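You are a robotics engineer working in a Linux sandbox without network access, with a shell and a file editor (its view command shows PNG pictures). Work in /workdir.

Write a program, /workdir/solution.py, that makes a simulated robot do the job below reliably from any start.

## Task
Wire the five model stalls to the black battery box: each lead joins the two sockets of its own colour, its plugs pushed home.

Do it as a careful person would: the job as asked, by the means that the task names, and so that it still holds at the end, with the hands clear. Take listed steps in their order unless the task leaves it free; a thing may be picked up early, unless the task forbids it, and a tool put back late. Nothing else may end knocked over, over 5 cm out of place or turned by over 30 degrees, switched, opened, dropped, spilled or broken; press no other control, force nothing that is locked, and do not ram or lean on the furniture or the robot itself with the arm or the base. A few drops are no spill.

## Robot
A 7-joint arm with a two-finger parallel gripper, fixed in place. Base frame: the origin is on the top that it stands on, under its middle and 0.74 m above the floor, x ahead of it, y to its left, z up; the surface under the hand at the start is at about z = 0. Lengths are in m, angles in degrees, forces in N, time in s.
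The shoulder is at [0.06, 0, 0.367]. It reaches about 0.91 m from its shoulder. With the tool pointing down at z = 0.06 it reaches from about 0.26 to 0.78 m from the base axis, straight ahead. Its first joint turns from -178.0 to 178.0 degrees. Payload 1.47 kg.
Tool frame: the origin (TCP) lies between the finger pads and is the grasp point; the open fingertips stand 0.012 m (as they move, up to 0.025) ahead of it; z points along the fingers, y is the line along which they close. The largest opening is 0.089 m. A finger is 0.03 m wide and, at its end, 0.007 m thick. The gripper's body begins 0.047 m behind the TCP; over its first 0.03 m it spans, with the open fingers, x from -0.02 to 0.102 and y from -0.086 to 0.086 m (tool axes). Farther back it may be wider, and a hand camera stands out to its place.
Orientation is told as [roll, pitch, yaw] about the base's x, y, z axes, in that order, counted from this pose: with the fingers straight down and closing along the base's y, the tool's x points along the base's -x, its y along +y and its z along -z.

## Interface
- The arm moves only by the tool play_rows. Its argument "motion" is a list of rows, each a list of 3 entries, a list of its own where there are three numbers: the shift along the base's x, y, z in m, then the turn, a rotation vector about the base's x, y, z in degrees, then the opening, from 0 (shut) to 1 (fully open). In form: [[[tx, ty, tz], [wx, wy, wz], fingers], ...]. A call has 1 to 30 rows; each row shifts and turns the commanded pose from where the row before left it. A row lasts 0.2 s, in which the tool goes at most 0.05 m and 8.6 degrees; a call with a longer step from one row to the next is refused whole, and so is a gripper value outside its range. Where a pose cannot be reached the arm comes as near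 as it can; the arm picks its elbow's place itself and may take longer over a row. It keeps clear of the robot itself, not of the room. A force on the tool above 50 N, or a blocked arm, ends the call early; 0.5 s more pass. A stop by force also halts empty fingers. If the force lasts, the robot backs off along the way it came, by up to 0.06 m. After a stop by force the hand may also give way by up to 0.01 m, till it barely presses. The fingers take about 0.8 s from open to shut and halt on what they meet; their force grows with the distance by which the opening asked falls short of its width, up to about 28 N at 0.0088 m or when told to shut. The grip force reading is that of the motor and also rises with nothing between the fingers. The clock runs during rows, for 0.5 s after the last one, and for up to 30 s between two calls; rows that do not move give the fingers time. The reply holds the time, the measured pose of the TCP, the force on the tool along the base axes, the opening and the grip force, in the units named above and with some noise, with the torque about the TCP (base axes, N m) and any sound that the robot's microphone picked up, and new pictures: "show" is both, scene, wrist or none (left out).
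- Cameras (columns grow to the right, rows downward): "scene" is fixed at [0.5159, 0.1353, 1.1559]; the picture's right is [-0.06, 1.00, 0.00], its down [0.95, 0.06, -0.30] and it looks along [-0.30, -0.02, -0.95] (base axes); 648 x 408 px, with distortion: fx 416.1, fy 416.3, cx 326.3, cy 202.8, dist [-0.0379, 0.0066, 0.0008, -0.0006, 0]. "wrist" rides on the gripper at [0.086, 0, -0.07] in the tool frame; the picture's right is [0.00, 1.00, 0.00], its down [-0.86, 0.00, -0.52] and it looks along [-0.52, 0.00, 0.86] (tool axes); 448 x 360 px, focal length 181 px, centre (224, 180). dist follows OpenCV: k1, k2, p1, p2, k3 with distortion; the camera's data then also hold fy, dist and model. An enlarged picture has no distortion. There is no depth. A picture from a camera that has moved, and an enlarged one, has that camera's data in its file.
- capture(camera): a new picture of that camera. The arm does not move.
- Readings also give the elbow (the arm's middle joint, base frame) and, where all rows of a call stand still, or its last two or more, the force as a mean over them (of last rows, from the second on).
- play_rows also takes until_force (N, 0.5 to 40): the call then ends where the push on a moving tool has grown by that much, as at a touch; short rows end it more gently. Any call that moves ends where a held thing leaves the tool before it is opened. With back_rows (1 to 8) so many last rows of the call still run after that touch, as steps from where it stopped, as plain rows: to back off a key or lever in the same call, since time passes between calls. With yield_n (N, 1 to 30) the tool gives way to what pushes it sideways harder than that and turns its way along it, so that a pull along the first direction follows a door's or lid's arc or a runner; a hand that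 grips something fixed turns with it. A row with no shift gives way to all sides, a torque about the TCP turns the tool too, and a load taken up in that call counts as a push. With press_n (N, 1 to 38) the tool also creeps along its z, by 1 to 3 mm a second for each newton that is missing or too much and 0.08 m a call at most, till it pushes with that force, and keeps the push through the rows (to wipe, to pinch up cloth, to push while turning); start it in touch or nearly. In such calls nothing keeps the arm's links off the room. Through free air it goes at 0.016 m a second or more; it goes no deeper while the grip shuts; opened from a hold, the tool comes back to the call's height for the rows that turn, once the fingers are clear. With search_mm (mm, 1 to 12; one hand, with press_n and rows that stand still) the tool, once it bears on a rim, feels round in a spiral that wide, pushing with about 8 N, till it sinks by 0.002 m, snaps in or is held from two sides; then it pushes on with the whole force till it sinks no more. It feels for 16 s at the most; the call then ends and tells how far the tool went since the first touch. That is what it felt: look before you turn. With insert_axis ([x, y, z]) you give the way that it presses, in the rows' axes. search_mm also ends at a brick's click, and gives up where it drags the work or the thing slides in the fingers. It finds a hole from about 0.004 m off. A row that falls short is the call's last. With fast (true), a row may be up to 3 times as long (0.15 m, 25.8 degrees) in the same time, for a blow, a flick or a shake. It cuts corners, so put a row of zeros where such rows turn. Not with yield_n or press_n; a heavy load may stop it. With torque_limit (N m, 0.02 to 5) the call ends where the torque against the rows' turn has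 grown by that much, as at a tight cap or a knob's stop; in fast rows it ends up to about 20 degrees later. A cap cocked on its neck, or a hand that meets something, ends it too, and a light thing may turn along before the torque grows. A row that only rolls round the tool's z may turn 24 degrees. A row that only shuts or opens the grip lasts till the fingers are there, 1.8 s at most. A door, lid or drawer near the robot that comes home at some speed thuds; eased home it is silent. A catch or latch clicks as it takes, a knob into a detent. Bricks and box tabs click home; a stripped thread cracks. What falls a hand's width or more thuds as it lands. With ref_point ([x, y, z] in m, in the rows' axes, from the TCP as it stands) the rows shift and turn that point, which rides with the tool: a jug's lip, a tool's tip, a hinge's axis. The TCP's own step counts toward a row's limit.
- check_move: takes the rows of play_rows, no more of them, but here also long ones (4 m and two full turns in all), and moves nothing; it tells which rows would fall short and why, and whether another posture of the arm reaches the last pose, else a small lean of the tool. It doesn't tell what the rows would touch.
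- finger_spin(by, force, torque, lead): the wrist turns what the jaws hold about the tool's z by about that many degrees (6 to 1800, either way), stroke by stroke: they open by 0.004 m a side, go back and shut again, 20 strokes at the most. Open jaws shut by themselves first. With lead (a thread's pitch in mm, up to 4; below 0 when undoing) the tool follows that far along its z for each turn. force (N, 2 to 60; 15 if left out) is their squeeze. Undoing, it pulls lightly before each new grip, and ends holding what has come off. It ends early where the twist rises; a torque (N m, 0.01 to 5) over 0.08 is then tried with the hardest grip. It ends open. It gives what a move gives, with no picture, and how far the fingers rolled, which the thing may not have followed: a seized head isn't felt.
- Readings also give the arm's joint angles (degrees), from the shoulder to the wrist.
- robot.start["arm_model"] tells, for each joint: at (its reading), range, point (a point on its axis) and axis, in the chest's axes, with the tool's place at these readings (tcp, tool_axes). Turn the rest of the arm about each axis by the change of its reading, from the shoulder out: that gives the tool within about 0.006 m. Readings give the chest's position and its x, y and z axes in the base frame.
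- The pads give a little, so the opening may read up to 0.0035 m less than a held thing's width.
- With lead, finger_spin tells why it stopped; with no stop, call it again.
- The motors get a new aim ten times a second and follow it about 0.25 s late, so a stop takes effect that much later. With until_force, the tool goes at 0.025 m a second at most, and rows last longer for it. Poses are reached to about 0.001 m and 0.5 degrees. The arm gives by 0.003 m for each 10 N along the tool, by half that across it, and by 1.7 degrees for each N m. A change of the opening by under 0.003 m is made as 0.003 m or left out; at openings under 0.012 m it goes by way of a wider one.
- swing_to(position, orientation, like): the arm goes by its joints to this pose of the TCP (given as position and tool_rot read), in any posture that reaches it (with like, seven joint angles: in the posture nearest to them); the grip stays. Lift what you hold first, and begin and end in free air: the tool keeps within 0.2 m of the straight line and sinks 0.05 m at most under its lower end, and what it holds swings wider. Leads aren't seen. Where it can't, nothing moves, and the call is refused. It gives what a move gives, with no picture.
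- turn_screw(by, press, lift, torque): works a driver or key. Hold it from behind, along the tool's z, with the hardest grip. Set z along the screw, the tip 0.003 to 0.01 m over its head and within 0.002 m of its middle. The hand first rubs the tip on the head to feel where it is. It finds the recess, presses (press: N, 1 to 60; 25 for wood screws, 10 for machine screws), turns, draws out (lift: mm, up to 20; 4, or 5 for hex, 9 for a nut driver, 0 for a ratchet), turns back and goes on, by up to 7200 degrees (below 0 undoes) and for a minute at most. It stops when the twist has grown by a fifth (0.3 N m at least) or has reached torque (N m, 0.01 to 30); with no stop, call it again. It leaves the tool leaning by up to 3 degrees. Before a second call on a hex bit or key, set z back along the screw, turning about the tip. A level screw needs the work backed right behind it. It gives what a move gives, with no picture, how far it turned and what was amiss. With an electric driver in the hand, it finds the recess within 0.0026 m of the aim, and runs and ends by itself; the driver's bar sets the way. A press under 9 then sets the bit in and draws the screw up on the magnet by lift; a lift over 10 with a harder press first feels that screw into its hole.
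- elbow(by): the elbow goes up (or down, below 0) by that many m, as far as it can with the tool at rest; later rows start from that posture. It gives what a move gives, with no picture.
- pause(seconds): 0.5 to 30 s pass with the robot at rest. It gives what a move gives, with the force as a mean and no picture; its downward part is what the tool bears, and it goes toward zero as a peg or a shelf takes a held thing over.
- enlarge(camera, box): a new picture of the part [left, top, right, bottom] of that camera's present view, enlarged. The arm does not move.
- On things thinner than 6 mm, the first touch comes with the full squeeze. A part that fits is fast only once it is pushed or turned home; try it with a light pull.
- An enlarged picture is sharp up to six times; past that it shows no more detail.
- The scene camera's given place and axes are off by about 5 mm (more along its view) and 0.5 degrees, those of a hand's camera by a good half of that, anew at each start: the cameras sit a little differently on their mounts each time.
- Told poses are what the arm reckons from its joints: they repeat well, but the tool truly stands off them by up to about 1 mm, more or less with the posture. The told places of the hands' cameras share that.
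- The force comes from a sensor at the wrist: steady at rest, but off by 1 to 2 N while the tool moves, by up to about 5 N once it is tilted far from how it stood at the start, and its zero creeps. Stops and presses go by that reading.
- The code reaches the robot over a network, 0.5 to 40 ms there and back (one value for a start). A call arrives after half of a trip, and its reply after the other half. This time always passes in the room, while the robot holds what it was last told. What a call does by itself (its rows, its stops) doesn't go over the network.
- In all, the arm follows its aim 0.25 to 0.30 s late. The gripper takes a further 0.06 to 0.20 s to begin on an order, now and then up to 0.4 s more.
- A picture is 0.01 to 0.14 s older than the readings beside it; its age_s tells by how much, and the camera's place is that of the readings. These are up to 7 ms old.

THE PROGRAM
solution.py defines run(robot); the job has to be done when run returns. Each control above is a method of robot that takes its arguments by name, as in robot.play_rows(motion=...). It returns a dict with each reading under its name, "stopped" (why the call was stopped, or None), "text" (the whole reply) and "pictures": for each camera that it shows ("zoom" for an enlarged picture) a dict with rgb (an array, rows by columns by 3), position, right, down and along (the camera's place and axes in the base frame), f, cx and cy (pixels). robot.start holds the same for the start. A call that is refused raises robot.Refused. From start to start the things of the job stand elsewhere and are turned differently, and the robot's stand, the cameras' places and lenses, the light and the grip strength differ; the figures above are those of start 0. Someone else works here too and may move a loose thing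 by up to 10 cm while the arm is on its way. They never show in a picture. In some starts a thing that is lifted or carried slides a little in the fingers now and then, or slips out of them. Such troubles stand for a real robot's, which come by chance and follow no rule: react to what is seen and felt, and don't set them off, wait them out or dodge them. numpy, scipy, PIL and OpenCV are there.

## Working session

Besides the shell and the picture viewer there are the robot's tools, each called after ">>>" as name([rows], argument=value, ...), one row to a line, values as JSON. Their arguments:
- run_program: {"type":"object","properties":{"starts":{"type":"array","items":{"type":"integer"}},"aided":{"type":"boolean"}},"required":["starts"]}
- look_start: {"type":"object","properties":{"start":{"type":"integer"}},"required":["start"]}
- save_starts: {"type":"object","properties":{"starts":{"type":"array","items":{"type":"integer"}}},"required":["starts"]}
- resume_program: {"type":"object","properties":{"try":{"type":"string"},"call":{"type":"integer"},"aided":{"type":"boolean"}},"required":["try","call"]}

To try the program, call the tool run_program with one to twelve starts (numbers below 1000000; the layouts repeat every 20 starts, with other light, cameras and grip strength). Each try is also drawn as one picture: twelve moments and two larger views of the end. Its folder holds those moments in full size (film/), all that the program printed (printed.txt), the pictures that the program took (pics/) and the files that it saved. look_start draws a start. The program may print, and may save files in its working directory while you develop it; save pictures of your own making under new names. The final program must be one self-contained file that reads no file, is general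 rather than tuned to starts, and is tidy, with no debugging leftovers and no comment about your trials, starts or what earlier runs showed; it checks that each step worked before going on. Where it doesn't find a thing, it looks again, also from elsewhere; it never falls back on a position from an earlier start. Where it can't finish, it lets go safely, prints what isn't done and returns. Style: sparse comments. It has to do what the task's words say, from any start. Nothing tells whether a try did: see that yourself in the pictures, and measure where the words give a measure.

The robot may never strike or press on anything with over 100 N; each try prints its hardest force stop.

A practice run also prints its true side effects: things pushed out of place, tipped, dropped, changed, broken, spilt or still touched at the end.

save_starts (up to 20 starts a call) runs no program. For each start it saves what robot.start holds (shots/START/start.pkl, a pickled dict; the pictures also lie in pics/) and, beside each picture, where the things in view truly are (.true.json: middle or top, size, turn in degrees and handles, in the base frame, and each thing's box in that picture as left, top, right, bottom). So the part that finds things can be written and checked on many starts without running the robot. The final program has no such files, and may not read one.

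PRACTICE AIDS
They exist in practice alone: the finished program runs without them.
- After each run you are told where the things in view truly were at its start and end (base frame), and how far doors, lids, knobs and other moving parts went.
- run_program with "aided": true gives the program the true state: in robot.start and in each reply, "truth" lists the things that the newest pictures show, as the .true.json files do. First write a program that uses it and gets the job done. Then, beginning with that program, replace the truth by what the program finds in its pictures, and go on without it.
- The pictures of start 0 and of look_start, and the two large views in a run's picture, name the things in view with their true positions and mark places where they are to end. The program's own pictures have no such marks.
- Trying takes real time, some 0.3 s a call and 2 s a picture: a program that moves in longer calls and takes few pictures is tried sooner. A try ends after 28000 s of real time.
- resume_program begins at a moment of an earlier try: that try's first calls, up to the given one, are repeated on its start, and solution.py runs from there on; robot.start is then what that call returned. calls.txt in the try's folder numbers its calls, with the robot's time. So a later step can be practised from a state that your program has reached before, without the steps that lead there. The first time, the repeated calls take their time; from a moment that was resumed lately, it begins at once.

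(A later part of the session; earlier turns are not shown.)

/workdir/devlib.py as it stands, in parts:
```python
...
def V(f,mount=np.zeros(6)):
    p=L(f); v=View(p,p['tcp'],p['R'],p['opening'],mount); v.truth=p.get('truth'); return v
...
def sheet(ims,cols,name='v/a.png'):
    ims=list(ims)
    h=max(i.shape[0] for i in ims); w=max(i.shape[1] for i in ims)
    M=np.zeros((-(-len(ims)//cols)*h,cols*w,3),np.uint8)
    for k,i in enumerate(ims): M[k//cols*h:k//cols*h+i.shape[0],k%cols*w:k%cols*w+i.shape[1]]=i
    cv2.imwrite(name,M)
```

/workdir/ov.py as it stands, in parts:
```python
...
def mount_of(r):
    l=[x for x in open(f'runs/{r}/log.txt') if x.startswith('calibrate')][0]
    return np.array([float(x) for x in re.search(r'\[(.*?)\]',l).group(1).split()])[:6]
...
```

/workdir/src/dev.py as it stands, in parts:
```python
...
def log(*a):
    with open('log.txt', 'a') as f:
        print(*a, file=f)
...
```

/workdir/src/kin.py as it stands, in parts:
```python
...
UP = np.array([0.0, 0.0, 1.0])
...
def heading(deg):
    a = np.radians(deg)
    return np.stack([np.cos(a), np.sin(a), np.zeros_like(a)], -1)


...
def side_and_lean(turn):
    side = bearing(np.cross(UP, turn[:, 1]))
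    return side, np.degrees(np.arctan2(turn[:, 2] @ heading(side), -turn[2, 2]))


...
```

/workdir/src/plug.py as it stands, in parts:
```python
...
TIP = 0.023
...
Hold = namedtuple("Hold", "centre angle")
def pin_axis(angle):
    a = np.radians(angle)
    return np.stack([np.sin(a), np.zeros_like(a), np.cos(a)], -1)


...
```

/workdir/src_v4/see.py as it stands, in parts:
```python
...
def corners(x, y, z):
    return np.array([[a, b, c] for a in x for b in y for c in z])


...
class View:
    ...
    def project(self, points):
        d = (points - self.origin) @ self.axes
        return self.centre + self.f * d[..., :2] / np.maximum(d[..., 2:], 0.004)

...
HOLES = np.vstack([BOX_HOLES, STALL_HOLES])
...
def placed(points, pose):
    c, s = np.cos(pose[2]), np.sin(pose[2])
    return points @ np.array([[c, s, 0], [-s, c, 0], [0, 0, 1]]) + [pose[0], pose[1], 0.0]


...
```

>>> run_program(starts=[7,4,15,1], aided=true)

```text
start 7: the program ran to its end; ended at 2846 s after 2096 calls; force stops 1, the hardest at 52 N; side effects: none; picture: runs/023_start7/film.png
truly, at the start (base frame, m): red lead middle [0.316, 0.407, 0.016]; red plug middle [0.193, 0.417, 0.02], turned -85.0 degrees; red plug middle [0.197, 0.376, 0.02], turned -85.0 degrees; yellow lead middle [0.323, -0.152, 0.016]; yellow plug middle [0.203, -0.123, 0.02], turned -94.0 degrees; yellow plug middle [0.2, -0.164, 0.02], turned -94.0 degrees; green lead middle [0.317, -0.236, 0.016]; green plug middle [0.198, -0.206, 0.02], turned -94.0 degrees; green plug middle [0.195, -0.248, 0.02], turned -94.0 degrees; blue lead middle [0.31, 0.486, 0.016]; blue plug middle [0.186, 0.497, 0.02], turned -85.0 degrees; blue plug middle [0.19, 0.455, 0.02], turned -85.0 degrees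; white lead middle [0.323, 0.327, 0.016]; white plug middle [0.2, 0.338, 0.02], turned -85.0 degrees; white plug middle [0.203, 0.296, 0.02], turned -85.0 degrees; model stall street middle [0.265, 0.087, 0.04], turned -90.0 degrees
truly, at the end (base frame, m): red lead middle [0.509, 0.112, 0.061]; red plug middle [0.404, 0.076, 0.046], turned 134.0 degrees; red plug middle [0.504, 0.188, 0.068], turned -131.0 degrees; yellow lead middle [0.504, 0.25, 0.067]; yellow plug middle [0.48, 0.313, 0.036], turned -147.0 degrees; yellow plug middle [0.434, 0.125, 0.043], turned -13.0 degrees; green lead middle [0.491, 0.14, 0.08]; green plug middle [0.487, 0.086, 0.06], turned -46.0 degrees; green plug middle [0.425, 0.202, 0.05], turned 22.0 degrees; blue lead middle [0.432, 0.246, 0.108]; blue plug middle [0.436, 0.265, 0.053], turned 140.0 degrees; white lead middle [0.429, 0.045, 0.008]; white plug middle [0.58, 0.127, 0.012], turned 88.0 degrees; wide lead board middle [0.299, 0.447, 0.007], turned -90.0 degrees; model stall street middle [0.435, 0.201, 0.048], turned 80.0 degrees; glue bottle middle [0.595, 0.7, 0.088], turned -100.0 degrees
the white plug cannot be brought upright over its socket
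the white plug does not lie flat in the fingers
the white plug did not go home
the yellow plug cannot be brought upright over its socket
the yellow plug cannot be brought upright over its socket
the yellow plug does not lie flat in the fingers
the green plug did not go home
the blue plug did not go home
the white plug did not go home
the white plug lies out of the fingers' reach
the white plug lies out of the fingers' reach
the yellow plug slipped out of the fingers
the fingers missed the yellow plug
there is no room round the yellow plug
the blue plug lies out of the fingers' reach
the blue plug lies out of the fingers' reach
the blue plug lies out of the fingers' reach
the fingers missed the red plug
the red plug is no longer where it was seen
the arm was held back on its way with the red plug
the arm was held back on its way with the red plug
the red plug lies out of the fingers' reach
the red plug lies out of the fingers' reach
the red plug is no longer where it was seen
the white plug lies out of the fingers' reach
the white plug lies out of the fingers' reach
the white plug lies out of the fingers' reach
the green plug lies out of the fingers' reach
the green plug lies out of the fingers' reach
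the green plug lies out of the fingers' reach
the fingers missed the yellow plug
the yellow plug lies out of the fingers' reach
the yellow plug lies out of the fingers' reach
the blue plug lies out of the fingers' reach
the blue plug lies out of the fingers' reach
the arm finds no way with the blue plug
the arm was held back on its way with the blue plug
Not wired: white, red, yellow, green, blue

start 4: the program ran to its end; ended at 2415 s after 1817 calls; force stops 14, the hardest at 107 N; side effects: none; picture: runs/023_start4/film.png
truly, at the start (base frame, m): red lead middle [0.323, 0.366, 0.016]; red plug middle [0.2, 0.382, 0.02], turned -87.0 degrees; red plug middle [0.202, 0.34, 0.02], turned -87.0 degrees; yellow lead middle [0.284, -0.191, 0.016]; yellow plug middle [0.161, -0.186, 0.02], turned -82.0 degrees; yellow plug middle [0.166, -0.228, 0.02], turned -82.0 degrees; green lead middle [0.295, -0.275, 0.016]; green plug middle [0.172, -0.27, 0.02], turned -82.0 degrees; green plug middle [0.177, -0.311, 0.02], turned -82.0 degrees; blue lead middle [0.319, 0.446, 0.016]; blue plug middle [0.196, 0.462, 0.02], turned -87.0 degrees; blue plug middle [0.198, 0.42, 0.02], turned -87.0 degrees; white lead middle [0.326, 0.286, 0.016]; white plug middle [0.204, 0.302, 0.02], turned -87.0 degrees; white plug middle [0.206, 0.26, 0.02], turned -87.0 degrees; model stall street middle [0.332, 0.048, 0.04], turned -89.0 degrees
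truly, at the end (base frame, m): red lead middle [0.374, 0.298, 0.068]; red plug middle [0.493, 0.298, 0.057], turned -75.0 degrees; red plug middle [0.348, 0.259, 0.072], turned 34.0 degrees; yellow lead middle [0.338, 0.192, 0.066]; yellow plug middle [0.449, 0.252, 0.054], turned 14.0 degrees; yellow plug middle [0.311, 0.222, 0.068], turned 93.0 degrees; green lead middle [0.47, 0.278, 0.097]; green plug middle [0.405, 0.205, 0.052], turned -103.0 degrees; green plug middle [0.419, 0.335, 0.073], turned 15.0 degrees; blue lead middle [0.356, 0.171, 0.081]; blue plug middle [0.361, 0.159, 0.049], turned 15.0 degrees; blue plug middle [0.275, 0.184, 0.066], turned -109.0 degrees; white lead middle [0.48, 0.355, 0.067]; white plug middle [0.582, 0.364, 0.008], turned 15.0 degrees; white plug middle [0.417, 0.32, 0.064], turned -87.0 degrees; model stall street middle [0.398, 0.212, 0.05], turned -134.0 degrees
there is no room round the yellow plug
the white plug cannot be brought upright over its socket
the white plug cannot be brought upright over its socket
the white plug cannot be brought upright over its socket
the arm was held back on its way with the white plug
the blue plug did not go home
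the fingers missed the blue plug
the white plug did not go home
the white plug lies out of the fingers' reach
the white plug lies out of the fingers' reach
the yellow plug lies out of the fingers' reach
the fingers missed the yellow plug
the yellow plug does not lie flat in the fingers
the yellow plug slipped out of the fingers
the arm was held back on its way with the red plug
the arm was held back on its way with the red plug
the red plug lies out of the fingers' reach
the fingers missed the red plug
the fingers missed the yellow plug
the yellow plug lies out of the fingers' reach
the arm was held back on its way with the yellow plug
the arm was held back on its way with the yellow plug
the arm was held back on its way with the red plug
the arm was held back on its way with the red plug
the red plug does not lie flat in the fingers
the arm was held back on its way with the red plug
the red plug does not lie flat in the fingers
the arm was held back on its way with the red plug
the white plug lies out of the fingers' reach
the white plug lies out of the fingers' reach
the white plug lies out of the fingers' reach
Not wired: white, red, yellow

start 15: the program ran to its end; ended at 2356 s after 1707 calls; force stops 4, the hardest at 108 N; side effects: none; picture: runs/023_start15/film.png
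truly, at the start (base frame, m): red lead middle [0.331, 0.315, 0.016]; red plug middle [0.209, 0.336, 0.02], turned -90.0 degrees; red plug middle [0.209, 0.294, 0.02], turned -90.0 degrees; yellow lead middle [0.355, -0.227, 0.016]; yellow plug middle [0.234, -0.208, 0.02], turned -89.0 degrees; yellow plug middle [0.234, -0.249, 0.02], turned -89.0 degrees; green lead middle [0.357, -0.311, 0.016]; green plug middle [0.235, -0.292, 0.02], turned -89.0 degrees; green plug middle [0.236, -0.333, 0.02], turned -89.0 degrees; blue lead middle [0.331, 0.395, 0.016]; blue plug middle [0.209, 0.416, 0.02], turned -90.0 degrees; blue plug middle [0.209, 0.374, 0.02], turned -90.0 degrees; white lead middle [0.331, 0.235, 0.016]; white plug middle [0.209, 0.256, 0.02], turned -90.0 degrees; white plug middle [0.209, 0.214, 0.02], turned -90.0 degrees; wide lead board middle [0.305, 0.315, 0.007], turned -90.0 degrees
truly, at the end (base frame, m): red lead middle [0.408, 0.171, 0.071]; red plug middle [0.455, 0.117, 0.051], turned -32.0 degrees; red plug middle [0.338, 0.211, 0.073], turned -135.0 degrees; yellow lead middle [0.303, 0.257, 0.041]; yellow plug middle [0.286, 0.217, 0.074], turned 79.0 degrees; green lead middle [0.44, 0.137, 0.069]; green plug middle [0.329, 0.133, 0.051], turned -152.0 degrees; green plug middle [0.441, 0.198, 0.073], turned -23.0 degrees; blue lead middle [0.208, 0.099, 0.048]; blue plug middle [0.266, 0.175, 0.034], turned 47.0 degrees; white lead middle [0.519, 0.265, 0.017]; white plug middle [0.627, 0.375, 0.009], turned 56.0 degrees; model stall street middle [0.33, 0.143, 0.05], turned 173.0 degrees; wide lead board middle [0.306, 0.336, 0.007], turned -90.0 degrees
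the yellow plug cannot be brought upright over its socket
the yellow plug does not lie flat in the fingers
the yellow plug does not lie flat in the fingers
the white plug cannot be brought upright over its socket
the white plug did not go home
the white plug does not lie flat in the fingers
the blue plug lies out of the fingers' reach
the blue plug lies out of the fingers' reach
the blue plug lies out of the fingers' reach
the white plug did not go home
the white plug lies out of the fingers' reach
the white plug lies out of the fingers' reach
the yellow plug does not lie flat in the fingers
the yellow plug does not lie flat in the fingers
the arm was held back on its way with the yellow plug
the fingers missed the yellow plug
the fingers missed the red plug
the red plug does not lie flat in the fingers
the arm was held back on its way with the red plug
the fingers missed the red plug
the blue plug slipped out of the fingers
the blue plug lies out of the fingers' reach
the blue plug lies out of the fingers' reach
the blue plug lies out of the fingers' reach
the blue plug lies out of the fingers' reach
the blue plug lies out of the fingers' reach
the arm was held back on its way with the red plug
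the arm was held back on its way with the red plug
the fingers missed the red plug
the fingers missed the red plug
the green plug does not lie flat in the fingers
the arm finds no way with the green plug
no loose green plug is to be seen
the green plug lies out of the fingers' reach
the white plug lies out of the fingers' reach
the white plug lies out of the fingers' reach
the white plug lies out of the fingers' reach
the yellow plug slipped out of the fingers
the yellow plug lies out of the fingers' reach
the yellow plug lies out of the fingers' reach
Not wired: white, red, yellow, green, blue

start 1: the program ran to its end; ended at 2918 s after 2122 calls; force stops 4, the hardest at 86 N; side effects: stall street tipped; picture: runs/023_start1/film.png
truly, at the start (base frame, m): red lead middle [0.331, 0.415, 0.016]; red plug middle [0.209, 0.436, 0.02], turned -90.0 degrees; red plug middle [0.209, 0.394, 0.02], turned -90.0 degrees; yellow lead middle [0.318, -0.143, 0.016]; yellow plug middle [0.2, -0.108, 0.02], turned -97.0 degrees; yellow plug middle [0.196, -0.15, 0.02], turned -97.0 degrees; green lead middle [0.309, -0.226, 0.016]; green plug middle [0.191, -0.191, 0.02], turned -97.0 degrees; green plug middle [0.186, -0.233, 0.02], turned -97.0 degrees; blue lead middle [0.331, 0.495, 0.016]; blue plug middle [0.209, 0.516, 0.02], turned -90.0 degrees; blue plug middle [0.209, 0.474, 0.02], turned -90.0 degrees; white lead middle [0.331, 0.335, 0.016]; white plug middle [0.209, 0.356, 0.02], turned -90.0 degrees; white plug middle [0.209, 0.314, 0.02], turned -90.0 degrees; model stall street middle [0.262, 0.104, 0.04], turned -88.0 degrees
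truly, at the end (base frame, m): red lead middle [0.557, -0.247, 0.186]; red plug middle [0.571, -0.282, 0.105], turned 71.0 degrees; red plug middle [0.577, -0.15, 0.179], turned -99.0 degrees; yellow lead middle [0.537, -0.258, 0.005]; yellow plug middle [0.53, -0.182, 0.011], turned -179.0 degrees; green lead middle [0.551, -0.261, 0.123]; green plug middle [0.558, -0.252, 0.183], turned -102.0 degrees; green plug middle [0.594, -0.157, 0.1], turned -102.0 degrees; blue lead middle [0.627, -0.133, 0.15]; blue plug middle [0.594, -0.047, 0.174], turned -99.0 degrees; white lead middle [0.583, -0.274, 0.13]; white plug middle [0.568, -0.201, 0.181], turned -97.0 degrees; model stall street middle [0.596, -0.156, 0.111], turned 79.0 degrees; narrow lead board middle [0.319, -0.259, 0.007], turned -84.0 degrees; green cloth middle [0.342, -0.394, 0.023], its own corners [[0.342, -0.38, 0.001], [0.256, -0.435, 0.002], [0.396, -0.365, 0.032], [0.474, -0.393, 0.001]], 18% lying open
the yellow plug cannot be brought upright over its socket
the yellow plug does not lie flat in the fingers
the yellow plug does not lie flat in the fingers
the white plug cannot be brought upright over its socket
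the white plug does not lie flat in the fingers
the white plug does not lie flat in the fingers
the fingers missed the red plug
the blue plug did not go home
the blue plug does not lie flat in the fingers
the blue plug does not lie flat in the fingers
the yellow plug does not lie flat in the fingers
the yellow plug does not lie flat in the fingers
the yellow plug slipped out of the fingers
the white plug does not lie flat in the fingers
the white plug does not lie flat in the fingers
the white plug does not lie flat in the fingers
the blue plug does not lie flat in the fingers
the blue plug does not lie flat in the fingers
the blue plug does not lie flat in the fingers
no loose red plug is to be seen
the red plug lies out of the fingers' reach
the arm was held back on its way with the red plug
the arm was held back on its way with the red plug
the hand was stopped over the red plug
the arm was held back on its way with the red plug
the arm was held back on its way with the red plug
the arm was held back on its way with the red plug
the arm was held back on its way with the red plug
the yellow plug did not go home
the arm finds no way with the yellow plug
the yellow plug lies out of the fingers' reach
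the white plug lies out of the fingers' reach
the white plug is no longer where it was seen
the white plug lies out of the fingers' reach
the blue plug slipped out of the fingers
the hand cannot be brought over the blue plug
the blue plug lies out of the fingers' reach
Not wired: white, red, yellow, green, blue
```

```bash
cd /workdir && for s in 7 4; do echo "--- $s"; python3 lg.py 023_start$s | head -18 | cut -c1-420; done
```

```text
--- 7
0:white [3, 5] 35.1 at(0.20,0.29,0.020)a30 s-3/0.76 h29 h29P h29P h29P c0.3 S(2,-0,-6) p18:-10.4s p22:-10.5s =>1.1/0.38T1
1:white [5] 106.2 at(0.31,0.32,0.020)a90 s-1/0.7 h90 h92 PIV-9 h34 h33 PIV-2! h34 h34 PIV-9 h32 h32 PIV-8 h32 h31 PIV-7 h32 h31 PIV-8 h31 h32 PIV-9 h31 h31 PIV-8 h31 !white plug cannot be brought upright over its sock
2:white [5] 305.6 at(0.29,0.33,0.020)a90 s0/0.84 !white plug does not lie flat in fingers
3:white [5] 357.9 at(0.29,0.34,0.020)a100 s2/0.9 h98P[e3,-5] h103 PIV-0 h19P[e31,+79] h19P[e46,-83] h19P[e46,-83] !sweep 90 30 -3.0 h19P[e32,+83] !sweep 95 30 -3.1 h19P[e33,+83] c-7.4 p18:-17.4 =>-7.3/0.22TOUT h19P[e46,-83] h19P[e46,-83] h19P[e33,+83] c-7.2 p18:-16.8 =>-7.9/0.21TOUT h19P[e33,+83] h19P[e33,+83] h19P[e46,-83] !sweep 95 30 -2.6 h19P[e46,-83] c-6.8 p18:-16.9 =>-6.6/0.24TOUT h19P[e46,-83] !white plug did 
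4:yellow [1, 8] 537.2 at(0.20,-0.12,0.020)a30 s-3/0.95 h25F h25 h26[e2,-1] h25 c-3.2 p18:-10.3s p22:-10.4s =>-1.1/0.39T1
5:yellow [8] 603.1 at(0.30,-0.14,0.020)a100 s6/0.95 h98F[e3,+2] h97 PIV-1! h86P[e6,-11] h86P[e7,-11] PIV-0! h77[e2,+3] merr3 h77[e2,+3] PIV-9 h34 h34 PIV-9 h34 h33 PIV-9 h33 h33 PIV-9 h33 h33 PIV-8 h32 h32 PIV-7 h31 !yellow plug cannot be brought upright over its soc
6:yellow [8] 806.5 at(0.34,-0.15,0.020)a90 s3/0.95 h91 h92 PIV-9 h32 h33 PIV-1! h33 h33 PIV-8 h33 h32 PIV-7 h32 h32 PIV-8 h30 h31 PIV-6 h32 h32 PIV-8 h31 h32 PIV-8 h32 !yellow plug cannot be brought upright over its soc
7:yellow [8] 1008.4 at(0.34,-0.15,0.024)a104 s1/0.92 !yellow plug does not lie flat in fingers
8:red [2, 9] 1061.1 at(0.20,0.38,0.020)a30 s-3/0.94 h30 h28 h28[e2,-3] h28[e2,-2] c-2.0 S(1,0,-7) p18:-9.2s p22:-9.1s =>0.0/0.46T1
9:red [9] 1134.8 at(0.30,0.33,0.020)a100 s3/0.95 h97P[e5,-2] h99F PIV0! h29F[e7,+0] h30[e7,+1] h30[e6,+1] PIV-5 h16F h16[e2,-1] h16 c-1.0 S(-2,-3,-7) p18:-7.5 p25:-7.9 p32:-13.0s p36:-19.4s =>-13.3/0.20T0
10:green [4, 7] 1285.8 at(0.20,-0.21,0.020)a30 s0/0.98 h29 h29P h29P h29 c-0.2 S(4,-2,-5) =>6.5/0.40TOUT h20 h20 h20P c-0.1 S(5,-1,-5) =>6.6/0.39T7 h20P[e5,+8] h20P[e5,+8] h20P[e3,-7] c-2.0 S(7,-4,-3) =>5.6/0.33TOUT h20P[e5,-14] !green plug did not go home
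11:green [4, 7] 1456.6 at(0.26,0.34,0.020)a30 s-6/0.91 h30P[e3,+4] h26 h24 h24P c-0.3 S(4,-1,-4) p18:-4.8 p25:-9.9s p29:-9.9s =>0.8/0.37T1
12:green [7] 1531.5 at(0.29,0.35,0.023)a79 s15/0.95 h76 h78 PIV-7 h30 h30 PIV-7 h29 h29 PIV-7 h28 h28 h28 c-0.4 S(2,-5,-7) =>5.3/0.48T5 h21 h21 h22 c-1.0 S(2,2,-6) p18:-7.1 p25:-7.6 p32:-17.7s p36:-22.0s =>-12.4/0.15T0
13:blue [0, 6] 1712.3 at(0.19,0.46,0.020)a30 s-4/0.95 h30 h29 h30 h29 c-2.0 S(-0,1,-1) =>7.9/0.46T8 h28 h28 h26[e2,-0] c-1.8 S(1,2,-4) p18:-4.6 p25:-5.3 p32:-8.9 p39:-13.2 =>-0.5/0.36TOUT h26P[e12,+14] h26P[e12,+14] h26P[e12,+13] c-7.0 p18:-10.7 p25:-11.6 p32:-14.9 =>-2.7/0.32T7 h26P[e18,-27] !blue plug did not go home
14:blue [0, 6] 1882.8 at(0.32,-0.20,0.023)a78 s13/0.94 h78 h80 PIV-8 h41 h42 PIV-8 h38 h39 h38 c-3.9 p18:-9.6s p22:-9.8s =>0.4/0.55T1
15:blue [6] 1983.3 at(0.28,-0.20,0.020)a90 s6/0.88 h91F h91 PIV-7 h31P h31P PIV-6 h28P h29 h29 !sweep 50 12 -0.0 h29 !sweep 48 12 0.3 h29 !sweep 225 30 0.1 h30 c-0.7 S(-0,3,-6) p18:-10.8s p22:-10.9s =>0.7/0.30T1 !gone white 3 !gone red 2 !gone yellow 1 !gone blue 0 !FINAL white3:1 white5:OUT red2:1 red9:0 yellow1:-0 yellow8:OUT green4:1 green7:0 blue0:1 blue6:1 cpu 79
16:white [3, 5] 2140.2 at(0.36,0.39,0.020)a90 s2/0.78 h90 !moved 0.3 0.02 merr[-7.2 9.6] -0.5 at [0.332, 0.30 merr6 merr6 h90P[e15,-29] PIV-1 h29P[e33,+84] !LOST MODEL h29P[e35,+89] h29P[e36,+89] !sweep -50 30 1.2 h29P[e47,-90] !sweep -57 30 -1.4 h29P[e47,-90] !sweep 130 30 0.2 h29P[e46,-90] c-1.0 S(2,-1,-11) p18:-12.8 =>1.2/0.22TOUT h29P[e35,+88] !moved 0.2 0.03 merr[-2.1 8.2] -0.6 at [0.349, 0.32 merr8 merr8 h29P[e
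17:white [3, 5] 2393.6 !white plug lies out of fingers' reach
--- 4
0:yellow [1, 8] 36.0 at(0.16,-0.19,0.020)a30 s-5/0.74 !there is no room round yellow plug
1:yellow [1, 8] 69.6 at(0.17,-0.23,0.020)a30 s-5/0.95 h25F h25 h24[e2,+0] h25 c0.1 S(0,1,-6) p18:-10.6s p22:-10.7s =>-1.1/0.42T-0
2:yellow [8] 144.4 at(0.37,-0.23,0.020)a90 s2/0.93 h90P[e4,-0] h90P[e4,+0] PIV1! h72[e3,+12] h74[e4,+14] PIV-5 h16F[e3,+4] h16 h15 c-4.7 p18:-10.9s p22:-10.9s =>-1.0/0.45T1
3:white [3, 5] 253.3 at(0.21,0.26,0.020)a30 s-2/0.79 h29 h29P h29P h29P c-1.4 S(-2,-3,-5) p18:-9.0s p22:-9.1s =>1.2/0.32T1
4:white [5] 338.4 at(0.37,0.28,0.020)a90 s1/0.83 h90 h91[e2,+1] PIV-7 h31 h33 PIV-6 h32 h33 PIV-6 h32 h32[e2,-2] PIV-5 h31 h32 PIV-4 h31 h31 PIV-6 h32 h32[e2,-1] PIV-5 h31[e2,-2] h31 PIV-5 h31 !white plug cannot be brought upright over its sock
5:white [5] 538.9 at(0.37,0.29,0.020)a100 s3/0.8 h101 h101 PIV-7 h34 h34 PIV-8 h34[e2,+0] h33 PIV-8 h33 h33 PIV-7 h33[e2,-0] h32 PIV-8 h33 h32 PIV-6 h32[e2,+0] h32[e2,+0] PIV-7 h32[e2,+0] h31 PIV-6 h32 !white plug cannot be brought upright over its sock
6:white [5] 737.9 at(0.35,0.29,0.020)a90 s2/0.79 h90[e2,+1] h91[e2,+1] PIV-6 h31 h32 PIV-6 h32 h32[e2,-1] PIV-6 h31 h31 PIV-7 h30 h31 PIV-6 h30 h30 PIV-5 h30 h30 PIV-5 h29 h29 h30[e2,-1] PIV-5 h29 h29 !white plug cannot be brought upright over its sock !arm was held back on its way with white plug
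7:red [2, 9] 957.5 at(0.20,0.34,0.020)a30 s-5/0.95 h30[e2,+5] h30 h26 h25 c-0.5 S(-4,2,-6) p18:-6.5 p25:-7.2 p32:-13.5s #846HARD p36:-17.0s =>-3.9/0.40T-0
8:red [9] 1046.6 at(0.35,0.27,0.020)a90 s9/0.92 h81 h81 PIV-5 h29 h28 h28 c-1.3 S(2,2,-5) p18:-5.6 p25:-5.9 p32:-7.2 p39:-11.8 =>-2.6/0.25TOUT h11F h11 h10 h11 c-1.6 S(-1,1,-4) p18:-8.1s p22:-8.2s =>0.9/0.40T0
9:green [4, 7] 1208.7 at(0.18,-0.31,0.020)a30 s1/0.98 h30 !LOST MODEL h29 h30 h29 c-4.2 p18:-10.3s p22:-10.3s =>-0.1/0.28T1
10:green [7] 1275.8 at(0.38,0.30,0.020)a90 s1/0.94 h90 h91 PIV-5 h28 h28 h28 c-3.7 p18:-9.6s p22:-9.8s =>0.3/0.48T0
11:blue [0, 6] 1374.5 at(0.20,0.42,0.020)a30 s-5/0.96 h30[e0,+5] h28[e2,+2] h27[e2,+2] h25[e4,-1] c-2.3 p18:-2.5 p25:-2.6 p32:-11.1 #1090HARD p39:-22.7 =>-11.4/0.26TOUT h25P[e34,-54] h25P[e34,-54] h25P[e34,-54] c-7.1 p18:-17.9 =>-4.6/0.35T7 h25P[e34,-54] h25P[e34,-54] h25P[e29,+55] c-7.2 p18:-17.1 =>-4.4/0.34T8 h25P[e30,+55] !blue plug did not go home
12:blue [0, 6] 1519.7 at(0.37,-0.21,0.027)a30 s15/0.74 !fingers missed blue plug
13:blue [0, 6] 1550.8 at(0.37,-0.21,0.020)a90 s4/0.76 h90P h90P PIV2! h37[e2,+5] h37P[e2,-3] h40 c-4.2 p18:-9.4s p22:-9.5s =>-0.6/0.46T1
14:blue [6] 1636.2 at(0.39,-0.18,0.020)a90 s2/0.95 h90 h90P PIV-4 h26 h26 h26 !sweep 20 9 0.0 h26 !sweep 129 30 -0.3 h26 c-3.8 p18:-9.3s p22:-9.5s =>0.7/0.39T1 !gone white 3 !gone red 2 !gone yellow 1 !FINAL white3:-0 white5:OUT red2:-0 red9:0 yellow1:-0 yellow8:1 green4:1 green7:0 blue0:1 blue6:1 cpu 65
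15:white [3, 5] 1751.6 at(0.41,0.28,0.020)a90 s1/0.77 h90[e2,+1] !moved 0.3 0.0 h90P[e31,-69] merr6 PIV2 h28P[e49,+123] !LOST MODEL h28P[e50,+131] h28P[e51,+131] c-1.9 S(-2,-4,-7) p18:-7.9 p25:-8.5 p32:-11.3 #1374HARD p39:-13.3 =>-6.2/0.28TOUT h28P[e48,-89] !moved 0.17 0.04 merr[-3.1 10.1] 3.4 at [0.4, 0.214 merr7 merr7 h28P[e48,-89] merr6 h28P[e37,+89] h28P[e38,+89] !sweep 8 30 -5.2 h28P[e48,-89] !sweep 25 21 -3.4 h
16:white [3, 5] 2000.7 #1468HARD !white plug lies out of fingers' reach
17:white [3, 5] 2005.9 #1474HARD !white plug lies out of fingers' reach
```

```bash
cd /workdir && python3 lg.py 023_start7 1 | sed -n 14,52p | cut -c1-200; grep -n "EAVE =" src_v3/job.py; python3 lg.py 022_start7 9 | grep -n -B6 -A4 PIVOT | cut -c1-200
```

```text
 # 78 play_ 124.8 [0.2941, 0.3036, 0.0401] [ 31 27 16 143 -33 13 36] 0.0237 [0.3, -0.2, -0.2] 
touch True [ 0.2 0.4 -0.9]
 # 79 play_ 126.0 [0.2941, 0.3036, 0.0401] [ 31 27 16 143 -33 13 36] 0.012 [0.2, -0.1, -0.1] 
 HELD (21.0,0.1,18.6,90) near 0.60 0.60 true(21.0,-0.1,20.1,90) tiperr 1.7 da 0 prior (21.0,0.0,18.4,91) near (21.0,0.1,18.6,90) far (21.0,0.1,18.6,90) lean 0 side 42 pic 26
 # 82 play_ u3.5} 127.2 [0.2939, 0.3034, 0.0523] [ 28 24 18 144 -31 15 34] 0.012 [0.1, 0.0, -0.4] 
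 # 83 play_ u3.5} 128.2 [0.2938, 0.3031, 0.0649] [ 26 22 21 145 -28 17 32] 0.012 [0.3, -0.1, -0.5] 
 # 84 play_ u3.5} 129.2 [0.2937, 0.3031, 0.0773] [ 24 19 24 146 -26 18 30] 0.012 [0.3, -0.1, -0.4] 
 # 85 play_ u3.5} 130.3 [0.294, 0.3032, 0.0898] [ 22 17 27 146 -22 20 27] 0.012 [0.4, -0.1, -0.5] 
 # 86 play_ u3.5} 132.3 [0.314, 0.3048, 0.1221] [ 18 12 30 144 -14 26 24] 0.012 [0.2, -0.2, -0.2] 
 # 87 play_ u3.5} 134.4 [0.3344, 0.307, 0.1543] [ 16 8 31 141 -8 32 23] 0.012 [0.4, 0.0, -0.4] 
 # 88 play_ u3.5} 136.4 [0.355, 0.3075, 0.1866] [ 15 6 31 137 -4 38 23] 0.012 [0.5, 0.0, -0.4] 
 # 89 play_ u3.5} 138.7 [0.3757, 0.3099, 0.219] [ 14 4 30 132 -3 44 25] 0.012 [0.3, 0.0, -0.5] 
 # 90 play_ u3.5} 141.6 [0.3536, 0.2534, 0.2188] [ 13 -7 28 143 5 43 21] 0.012 [0.6, 0.0, -0.4] 
 # 91 play_ u3.5} 144.5 [0.3311, 0.1984, 0.2186] [ 13 -18 24 153 10 44 18] 0.012 [0.3, 0.4, -0.4] 
 # 92 play_ u3.5} 147.4 [0.3087, 0.1427, 0.2186] [ 11 -29 20 162 14 46 14] 0.012 [0.7, 0.2, -0.4] 
 # 93 play_ u3.5} 150.3 [0.2864, 0.0867, 0.2189] [ 8 -41 15 169 13 51 11] 0.012 [0.6, 0.1, -0.5] 
track [0, 1, 5, 6, 7, 8, 9] 7 [0.8 0.1 0.1] merr[ 0. -0.4] -0.1 at [0.265, 0.087]
 # 96 play_ u3.5} 151.3 [0.2866, 0.087, 0.219] [ 8 -40 15 169 13 51 11] 0.012 [0.5, 0.2, -0.4] 
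 # 97 play_ u3.5} 152.0 [0.2866, 0.087, 0.219] [ 8 -40 15 169 13 51 11] 0.012 [0.4, 0.2, -0.4] 
 # 98 play_ u3.5} 152.7 [0.2866, 0.087, 0.219] [ 8 -40 15 169 13 51 11] 0.012 [0.2, 0.1, -0.4] 
 # 99 play_ u3.5} 153.4 [0.2866, 0.087, 0.219] [ 8 -40 15 169 13 51 11] 0.012 [0.3, 0.2, -0.3] 
 # 100 play_ u3.5} 154.7 [0.2829, 0.0866, 0.2015] [ 6 -28 14 164 12 54 9] 0.012 [0.2, 0.1, -0.1] 
 # 101 play_ u3.5} 155.9 [0.2809, 0.0863, 0.1833] [ 4 -16 13 157 10 58 9] 0.012 [0.3, 0.4, -0.1] 
 # 102 play_ u3.5} 157.2 [0.2777, 0.086, 0.1645] [ 3 -3 12 151 9 62 9] 0.012 [-0.3, 0.3, 0.4] 
 # 103 play_ u3.5} 158.5 [0.275, 0.0863, 0.145] [ 2 9 11 144 8 67 8] 0.012 [-0.6, 0.4, 0.8] 
 HELD (21.6,0.3,18.5,92) near 0.51 0.51 true(21.3,-0.6,19.5,90) tiperr 1.8 da 2 prior (21.0,0.1,18.6,90) near (21.6,0.3,18.5,92) far (21.6,0.3,18.5,92) lean -40 side 0 pic 28
track [0, 1, 2] 3 [-0.6 -0.3 -1. ] merr[-0.5 -0.8] -0.2 at [0.265, 0.087]
 # 106 play_ u3.5} 160.2 [0.2741, 0.086, 0.12] [ 3 13 11 144 8 62 8] 0.012 [-0.4, 0.4, 0.9] 
 # 107 play_ u3.5} 161.6 [0.2735, 0.0864, 0.1001] [ 3 17 11 144 7 59 8] 0.012 [-0.3, 0.4, 0.7] 
 # 108 play_ u5} 163.1 [0.2863, 0.0864, 0.1001] [ 3 18 10 141 7 60 8] 0.012 [-0.5, 0.4, 0.5] 
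 # 109 play_ u10} 166.0 [0.3007, 0.0857, 0.1159] [ 4 3 12 154 7 45 9] 0.012 [-9.1, 0.2, 0.5] 
PIVOT [-9.1, 0.2, 0.5] False
 # 110 play_ 167.9 [0.2981, 0.0865, 0.1564] [ 4 -6 12 154 9 52 9] 0.012 [0.0, 0.1, 0.0] 
 HELD (15.7,0.5,28.8,34) near 0.51 0.52 true(14.8,-0.4,30.1,35) tiperr 1.1 da -1 prior (15.5,0.3,30.0,32) near (15.7,0.5,28.8,34) far (16.1,0.5,28.3,32) lean -21 side 0 pic 30
track [0, 1, 5, 6, 7, 8, 9] 7 [0.1 0.1 1.1] merr[-0.5 -0.7] -0.1 at [0.265, 0.087]
 # 114 play_ u3.5} 169.0 [0.2981, 0.0866, 0.1571] [ 4 -6 12 154 9 52 9] 0.012 [0.1, 0.2, 0.1] 
 # 115 play_ u3.5} 169.8 [0.2982, 0.0867, 0.1571] [ 4 -6 12 154 9 52 9] 0.012 [-0.3, -0.1, -0.1] 
 # 116 play_ u3.5} 170.5 [0.2982, 0.0868, 0.158] [ 4 -7 12 154 9 53 9] 0.012 [0.1, 0.3, 0.1] 
 # 117 play_ u3.5} 171.2 [0.2982, 0.0868, 0.158] [ 4 -7 12 154 9 53 9] 0.012 [0.1, 0.1, 0.1] 
10:EAVE = np.array([0.0435, 0.0, 0.069])
33- # 323 play_ u3.5} 483.3 [0.2812, 0.2126, 0.1633] [ 10 7 23 140 15 61 22] 0.012 [-0.5, 0.0, 0.1] 
34- # 324 play_ u3.5} 484.7 [0.2807, 0.2126, 0.142] [ 9 18 22 133 14 66 21] 0.012 [-0.4, 0.1, 0.2] 
35- HELD red [23.6 -0.3 20.2] a 90.0 guess [22.9 -0. 19.8] 90.0 lean -40.0 world [0.285, 0.213, 0.112] pic 90
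36- # 326 play_ u3.5} 485.6 [0.2803, 0.2126, 0.1337] [ 10 19 21 133 14 65 21] 0.012 [-0.6, 0.1, 0.2] 
37- # 327 play_ u3.5} 487.2 [0.2806, 0.2124, 0.1064] [ 10 24 21 133 13 61 21] 0.012 [-0.6, 0.1, 0.5] 
38- # 328 play_ u9} 490.7 [0.3048, 0.2123, 0.1214] [ 14 8 22 147 10 40 26] 0.012 [-5.2, -0.3, -1.5] 
39:PIVOT [-5.2, -0.3, -1.5] False
40- # 329 play_ 492.2 [0.3027, 0.2126, 0.1529] [ 14 1 22 147 12 46 26] 0.012 [-0.2, -0.1, -0.9] 
41- HELD red [13.7 -0.3 32.4] a 13.9 guess [13.6 0. 33.3] 15.0 lean -15.9 world [0.307, 0.213, 0.119] pic 91
42- # 332 play_ u3.5} 493.0 [0.3029, 0.2126, 0.1526] [ 14 1 22 147 12 46 26] 0.012 [-0.3, 0.0, -0.7] 
43- # 333 play_ u3.5} 493.7 [0.3029, 0.2126, 0.1526] [ 14 1 22 147 12 46 26] 0.012 [-0.2, -0.1, -0.4] 
```

```bash
cd /workdir && cat > ins2.py <<'EOF'
import sys,re,glob,numpy as np
num=lambda s:[float(x) for x in re.findall(r'-?\d+\.?\d*(?:e-?\d+)?',s)]
for r in sorted(glob.glob(f'runs/{sys.argv[1]}*')):
    L=open(r+'/log.txt').read().splitlines(); blk=-1
    def F(i):
        while 'play_' not in L[i]: i-=1
        return np.array(num(re.findall(r'\[[^\]]*\]',L[i])[2]))
    for i,l in enumerate(L):
        if l.startswith('====='): blk+=1; name=l.split()[1][0]+l.split()[2].strip('[],')
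        if l.startswith('FINAL'): break
        if l.startswith('  HELD'): h=l
        if l.startswith('contact'):
            w=h.split(); 
            if 'tiperr' not in w or float(w[w.index('tiperr')+1])>5: continue
            f0=F(i-2); s=f"{r[-2:]}/{blk} {name} {w[1]}{w[2][0]} sd{w[-3]} p{w[-1]} c{np.array(num(l)[:3])} F{(F(i)-f0).round(1)}"
            for k in range(i+1,i+25):
                if L[k].startswith('SEARCH'): s+=f" S{np.array(num(L[k])[:3])} F{(F(k)-f0).round(0)}"
                if L[k].startswith('push 18'): s+=f" P{np.array(num(L[k])[1:4])} F{(F(k)-f0).round(0)}"+'s'*('snap' in L[k])
                if L[k].startswith('DEPTH'): break
            print(re.sub(r' +',' ',s).replace('[ ','[').replace(' ]',']').replace('.]',']').replace('. ',' '))
EOF
python3 ins2.py 023
```

```text
t1/0 y1 (-7.2,0.0,27.4,23)n sd32 p19 c[-0.1 -0.3 -2.8] F[-0.7 -0.7 0.2] P[0.4 0 -10] F[-1 -1 0]s
t1/4 w3 (-6.3,0.3,26.8,26)n sd-17 p82 c[-0.3 -0 -2.2] F[-0.7 -0.1 1] P[0.5 -0.1 -9.9] F[-1 -0 1]s
t1/8 r2 (-7.9,0.0,28.3,30)n sd-8 p145 c[-0.2 0.5 -2.4] F[-0.6 -0.2 1.8] P[0 0.4 -10.5] F[-1 0 1]s
t1/10 r9 (16.8,0.0,30.6,30)n sd62 p181 c[0.4 0.3 -3.9] F[0.3 -0.2 -1.1] P[0.6 0.7 -9.5] F[0 -0 1]s
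t1/11 g4 (-7.6,0.6,28.0,33)p sd32 p193 c[-0.3 -0.3 -2.3] F[0.1 -2.6 -0.5] P[-0.5 -0.1 -10.3] F[-1 -1 1]s
t1/12 g7 (17.4,0.9,29.1,28)n sd-57 p223 c[0.2 -0.5 -3.1] F[0.4 -0.3 -1.4] P[0.6 -0.9 -9.3] F[-0 -0 0]s
t1/13 b0 (-7.0,0.1,28.7,28)n sd12 p235 c[-0.6 0 -0.6] F[-0.3 -0.7 0.3] S[-0.9 1.1 -4.7] F[-0 -0 1] P[-0.2 0.8 -9.9] F[-0 -1 1]s
t1/14 b6 (16.4,-0.3,33.2,25)n sd52 p250 c[-0.6 -0.3 -1.4] F[-0.5 -0.4 0.6] S[3.5 1.6 -6.6] F[-2 -2 5] P[4.2 2.2 -6.7] F[-1 -0 2]
15/0 y1 (-8.4,0.1,28.1,30)n sd32 p19 c[-0 -0 -1.4] F[-0.3 -0.2 1.6] S[0.4 3.7 -4.9] F[-0 -0 1] P[0.8 3.7 -5.6] F[-0 -1 0]
15/4 w3 (-6.3,-0.2,28.2,28)n sd-28 p84 c[0 0.1 -2.1] F[-0.8 0.3 1.2] S[0.5 0.4 -3.3] F[-0 0 1] P[0.9 -0.2 -8.5] F[-1 -0 1]s
15/6 w5 (18.0,-0.5,30.0,26)n sd-58 p141 c[-0 -0.2 -1.2] F[-0.2 1 1.6] S[0.1 -5.5 -5] F[0 0 10]
15/6 w5 (16.1,-1.7,28.0,19)n sd-59 p146 c[0.7 0 -0.5] F[-0.3 0 0.9] S[3.1 -2.6 -4.9] F[0 7 6] P[4 -4.5 -4.7] F[-0 2 2]
15/8 r2 (-8.4,-0.9,28.2,30)p sd-88 p173 c[0.3 0.9 -2.6] F[1 -0.1 -0.8] P[0.9 0.9 -10.6] F[0 1 1]s
15/9 r9 (16.2,0.2,32.4,27)n sd62 p187 c[-0.5 0.2 -2.7] F[0.1 -0.3 0.1] P[0.4 1 -9.7] F[-0 -0 0]s
15/10 g4 (-9.1,0.4,27.1,29)p sd-9 p204 c[-1.2 -0.4 -1.9] F[-0.9 -0.4 0.9] S[-1.4 -0.5 -3.5] F[-0 0 1] P[-1.2 -0.5 -8.5] F[-1 0 1]s
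15/11 g7 (8.0,-0.3,41.1,21)n sd-58 p218 c[0.1 -0.3 -5.8] F[0.2 0.2 0.1] P[2 -1.6 -8.6] F[-1 1 2]
15/11 g7 (6.4,-0.3,39.6,18)n sd-58 p223 c[0.4 0.3 -4.7] F[0.3 -0.2 -0.8] P[1.9 -0.7 -6.4] F[1 -0 0]
15/11 g7 (4.3,0.4,39.8,13)n sd-58 p228 c[-0 0.5 -4.4] F[-0.2 0.2 0] P[1 -0.9 -6] F[-1 -2 4]
15/12 b0 (-8.4,0.5,30.2,27)n sd12 p240 c[-0.5 -0.3 -2.3] F[-0.6 0 -0.3] P[-0.3 -0.2 -10.7] F[-1 -0 0]s
t4/1 y1 (-6.2,0.7,28.1,25)n sd31 p25 c[0 0 0.1] F[-0.2 -0.2 0.2] S[0.3 0.8 -5.8] F[2 -5 9] P[1 0.8 -10.6] F[0 -1 1]s
t4/2 y8 (15.4,1.0,30.0,15)n sd61 p43 c[0 -0.3 -4.7] F[0.1 -0.2 -0.7] P[-0.3 -0.5 -10.9] F[-0 -0 1]s
t4/3 w3 (-7.5,0.5,27.3,29)p sd-29 p55 c[-0 0 -1.4] F[-0.8 0 0.5] S[-2.1 -3 -4.7] F[1 -0 11] P[-1.3 -2.3 -9] F[0 0 0]s
t4/7 r2 (-6.9,0.4,29.4,25)n sd-9 p188 c[-0.8 -0 -0.5] F[-0.1 -0.1 0] S[-4.4 1.7 -6.5] F[2 -8 7] P[-4 1.8 -6.5] F[1 -3 3]
t4/8 r9 (16.3,0.8,30.5,28)n sd61 p202 c[0.3 0.8 -1.3] F[-0.2 0.3 1.4] S[2.4 2.5 -5.3] F[-2 6 5] P[2.5 2.7 -5.6] F[-1 0 2]
t4/8 r9 (9.4,0.7,24.8,11)n sd61 p209 c[0.4 0.8 -1.6] F[0.3 0.2 1.3] S[-0.6 0.6 -3.9] F[-3 0 8] P[-0.8 0.5 -8.1] F[-2 1 3]s
t4/9 g4 (-8.2,0.5,27.6,29)n sd-29 p222 c[-0.3 0.3 -4.2] F[0 -0.3 -0.5] P[0 0.3 -10.3] F[-0 -0 1]s
t4/10 g7 (16.2,-0.1,31.2,28)n sd-59 p236 c[-0.2 0.3 -3.7] F[0.4 0.1 -1] P[0 0.3 -9.6] F[-0 0 0]s
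t4/11 b0 (-9.3,0.5,31.5,25)n sd11 p248 c[0.3 0.1 -2.3] F[-0.2 0.2 0.6] P[0.9 0.3 -2.5] F[1 0 1]
t4/13 b0 (17.2,0.9,32.1,40)n sd21 p280 c[0 0 -4.2] F[0.6 0 -1] P[-0.1 -0.3 -9.4] F[0 -1 0]s
t4/14 b6 (16.2,0.7,31.7,26)n sd61 p296 c[0.5 -0.5 -3.8] F[0 -0.4 -0.6] P[0.7 -0.2 -9.3] F[-0 0 0]s
t7/0 w3 (-8.0,-0.4,26.9,29)p sd-20 p19 c[0.6 0.4 0.3] F[1.5 1.6 0.9] S[2.2 -0.5 -5.5] F[2 -1 1] P[2.4 0.2 -10.4] F[2 2 0]s
t7/4 y1 (-8.8,1.2,30.0,25)n sd30 p105 c[0.1 -0.1 -3.2] F[-0.1 0.4 0.9] P[0.2 -0.2 -10.3] F[-1 -0 1]s
t7/8 r2 (-8.1,0.3,29.3,28)n sd-10 p201 c[-0.1 0.2 -2] F[-0.3 0.7 0.2] S[1.2 0.5 -7.4] F[-0 0 1] P[1.6 0.7 -9.2] F[-1 0 1]s
t7/9 r9 (17.2,0.7,29.8,16)n sd60 p221 c[-0.2 -0.2 -1] F[0 -0.4 0.6] S[-2.1 -2.9 -7.4] F[-2 2 8] P[-1.7 -3 -7.5] F[0 1 4]
t7/10 g4 (-8.7,0.6,27.9,29)n sd-10 p233 c[-0.2 0.2 -0.2] F[-0.3 0 0.2] S[4.5 -1.9 -4.6] F[10 -2 6]
t7/10 g4 (-9.7,0.1,26.3,20)p sd-11 p238 c[0.6 -0 -0.1] F[0.3 0 0.3] S[5.1 -1.4 -5] F[1 -8 11]
t7/10 g4 (-9.7,0.1,26.3,20)p sd-14 p243 c[0.1 -0.4 -2] F[0.1 0 0.6] S[7 -3.7 -2.6] F[0 0 3]
t7/11 g4 (-9.2,0.6,26.4,24)p sd-10 p257 c[0.8 -0 -0.3] F[0 -0.3 1.8] S[3.9 -1.3 -4] F[2 -0 0] P[4.4 -0.7 -4.8] F[2 -0 2]
t7/12 g7 (15.6,0.8,31.0,28)n sd-60 p279 c[0.1 -0.3 -0.4] F[0 -0.1 0.4] S[1.6 -4.6 -6.8] F[1 -2 10]
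t7/12 g7 (12.8,-0.1,30.1,22)n sd-61 p284 c[0.1 -0 -1] F[-0.8 0.1 1.1] S[2.1 2.3 -5.7] F[-10 2 9] P[4.3 0.2 -7.1] F[-2 -2 5]
t7/13 b0 (-8.5,1.0,28.9,29)n sd10 p296 c[-1 -0.1 -2] F[-0.5 0 1.7] S[-0.3 1.4 -1.2] F[0 -0 3]
t7/13 b0 (-9.3,1.5,29.3,26)n sd9 p301 c[-0 -0.2 -1.8] F[-0.5 -0.5 1.1] S[1.3 1.6 -4.5] F[-0 1 2] P[1.6 1.4 -4.6] F[-1 -1 2]
t7/14 b0 (17.1,0.9,30.6,38)n sd10 p326 c[-1 -0.2 -3.9] F[-0.5 0.1 -2.2] P[-0.7 -0.1 -9.6] F[-1 -0 1]s
t7/15 b6 (15.6,0.8,31.0,30)n sd60 p347 c[0 -0.6 -0.7] F[-0.6 -0.1 1.9] S[-0.2 2.6 -5.9] F[0 0 7] P[0.8 1.8 -10.8] F[1 -0 -0]s
```

```bash
cd /workdir && cat devlib.py ov.py hd.py | cut -c1-220
```

```text
import pickle,glob,sys,time
src=''.join(open(f'src/{n}.py').read() for n in open('order.txt').read().split())
exec(compile(src,'all','exec'))
log=lambda *a:None
plug_error=lambda *a:''
np.set_printoptions(precision=4,suppress=True,linewidth=170)
def L(f): return pickle.load(open(f,'rb'))
def V(f,mount=np.zeros(6)):
    p=L(f); v=View(p,p['tcp'],p['R'],p['opening'],mount); v.truth=p.get('truth'); return v
PAL={'white':(255,255,255),'red':(0,0,255),'yellow':(0,255,255),'green':(0,255,0),'blue':(255,60,0)}
def tintpic(v):
    o=sum(v.tints[c][...,None]*np.array(PAL[c]) for c in COLOURS)+(1-v.clear)[...,None]*np.array([80,0,80])
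    return np.uint8(np.clip(o,0,255))
def sheet(ims,cols,name='v/a.png'):
    ims=list(ims)
    h=max(i.shape[0] for i in ims); w=max(i.shape[1] for i in ims)
    M=np.zeros((-(-len(ims)//cols)*h,cols*w,3),np.uint8)
    for k,i in enumerate(ims): M[k//cols*h:k//cols*h+i.shape[0],k%cols*w:k%cols*w+i.shape[1]]=i
    cv2.imwrite(name,M)
exec(open('devlib.py').read())
import re
def mount_of(r):
    l=[x for x in open(f'runs/{r}/log.txt') if x.startswith('calibrate')][0]
    return np.array([float(x) for x in re.search(r'\[(.*?)\]',l).group(1).split()])[:6]
def tplugs(v,c=None):
    out=[]
    for t in v.truth or []:
        if t['name'].endswith(' plug') and (c is None or t['name'].startswith(c)):
            tilt=np.radians(t['tilt']); ax=-np.cos(tilt)*UP+np.sin(tilt)*heading(t['yaw']-90.)
            out.append(Plug(np.array(t['centre'])+.001*ax,ax,1))
    return out
def draw(im,v,p,col,k=1):
    for part in (BODY,RELIEF):
        px=(v.project(p.centre+part@plug_frame(p.axis))+.5)*k-.5
        cv2.polylines(im,[cv2.convexHull(np.int32(np.clip(px,-3000,3000)*16))],True,col,1,cv2.LINE_AA,4)
if __name__=='__main__':
    r=sys.argv[1]; ims=[]
    for n in sys.argv[2:]:
        v=V(f'runs/{r}/v{int(n):03d}.pkl',mount_of(r))
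        for im in (v.rgb[...,::-1],tintpic(v)):
            im=cv2.resize(im[70:290,114:334],None,fx=2,fy=2,interpolation=cv2.INTER_CUBIC); v2=V(f'runs/{r}/v{int(n):03d}.pkl',mount_of(r)); v2.centre=v2.centre-[114,70]
            for p in tplugs(v): draw(im,v2,p,(255,0,255),2)
            ims.append(im)
    sheet(ims,4)
exec(open('ov.py').read().split("\nif __"+"name__")[0])
def helds(pat):
    out=[]
    for f in sorted(glob.glob(f'runs/{pat}/log.txt')):
        r=f.split('/')[1]
        for l in open(f):
            if l.startswith('  HELD'):
                x=[float(t) for t in re.findall(r'-?\d+\.?\d*(?:e-?\d+)?',l)]
                out.append(dict(r=r,c=l.split()[1],t=np.array(x[:3])/1000,a=x[3],g=np.array(x[4:7])/1000,ga=x[7],lean=x[8],pic=int(x[-1])))
    return out
if __name__=='__main__':
    H=helds('022*'); print(len(H)); rng=np.random.default_rng(int(sys.argv[1])); ims=[]
    for i in sorted(rng.choice(len(H),24,replace=False)):
        h=H[i]; im=L(f"runs/{h['r']}/v{h['pic']:03d}.pkl")['rgb'][:,94:354,::-1].copy(); cv2.putText(im,f"{i} a{h['a']:.0f}",(4,18),0,.6,(0,255,255),2); ims.append(cv2.resize(im,None,fx=.85,fy=.85,interpolation=cv2.INTER
    sheet(ims,8)
```

```bash
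cd /workdir && cat > cu.py <<'EOF'
exec(open('ov.py').read().split("\nif __"+"name__")[0])
num=lambda s:[float(x) for x in re.findall(r'-?\d+\.?\d*(?:e-?\d+)?',s)]
def case(r,pic):
    Ls=open(f'runs/{r}/log.txt').read().splitlines(); v=V(f'runs/{r}/v{pic:03d}.pkl',mount_of(r))
    for i,l in enumerate(Ls):
        if l.startswith('====='): k=int(num(l)[0]); col=l.split()[1]
        if l.startswith('calibrate'): pose=np.array(num(re.search(r'\[(.*?)\]',l).group(1))[6:9])
        if l.startswith('  HELD') and l.endswith(f'pic {pic}'):
            x=num(l); h=Hold(np.array(x[:3])/1000,x[3]); break
    m=[l for l in Ls[i:i+30] if l.startswith('contact')][0]; j=Ls.index(m,i); c=np.array(num(m)[:3])/1000
    while 'play_' not in Ls[j]: j-=1
    tcp=np.array(num(re.findall(r'\[[^\]]*\]',Ls[j])[0]))
    hole=tcp-c+v.tool@(h.centre+TIP*pin_axis(h.angle)); hole[2]=HOLES[k,2]
    return v,h,hole,k,col
if __name__=='__main__':
    ims=[]
    for a in sys.argv[2:]:
        s,pic=a.split('/'); v,h,hole,k,col=case(f'{sys.argv[1]}_start{s}',int(pic))
        c=np.int32(v.project(hole+.008*UP)); im=cv2.getRectSubPix(v.rgb[...,::-1].copy(),(130,150),(float(c[0]),float(c[1]))); K=2.8
        im=cv2.resize(im,None,fx=K,fy=K,interpolation=cv2.INTER_CUBIC); P=lambda p:(v.project(p)-c+[65,75])*K-.5
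        def poly(p,col): cv2.polylines(im,[np.int32(P(p)*16)],True,col,1,cv2.LINE_AA,4)
        poly(hole+(.0037 if k>4 else .0063)*heading(np.arange(0,360,15.)),(255,0,255))
        tip=v.tcp+v.tool@(h.centre+TIP*pin_axis(h.angle)); poly(tip+.0015*UP+.0025*heading(np.arange(0,360,15.)),(255,255,0)); poly(tip+.01*UP+placed(corners((-.006,.006),(-.006,.006),[0])[[0,1,3,2]],(0,0,np.radians(side_and_lean(v.tool)[0]))),(255,255,0))
        cv2.putText(im,a,(4,18),0,.6,(0,255,255),2); ims.append(im)
    sheet(ims,5)
EOF
python3 cu.py 023 15/19 15/141 4/55 4/188 4/202 7/19 7/221 7/233 7/279 1/250 1/19 4/222 4/43 7/105 1/181
```

```text
(no output)
```

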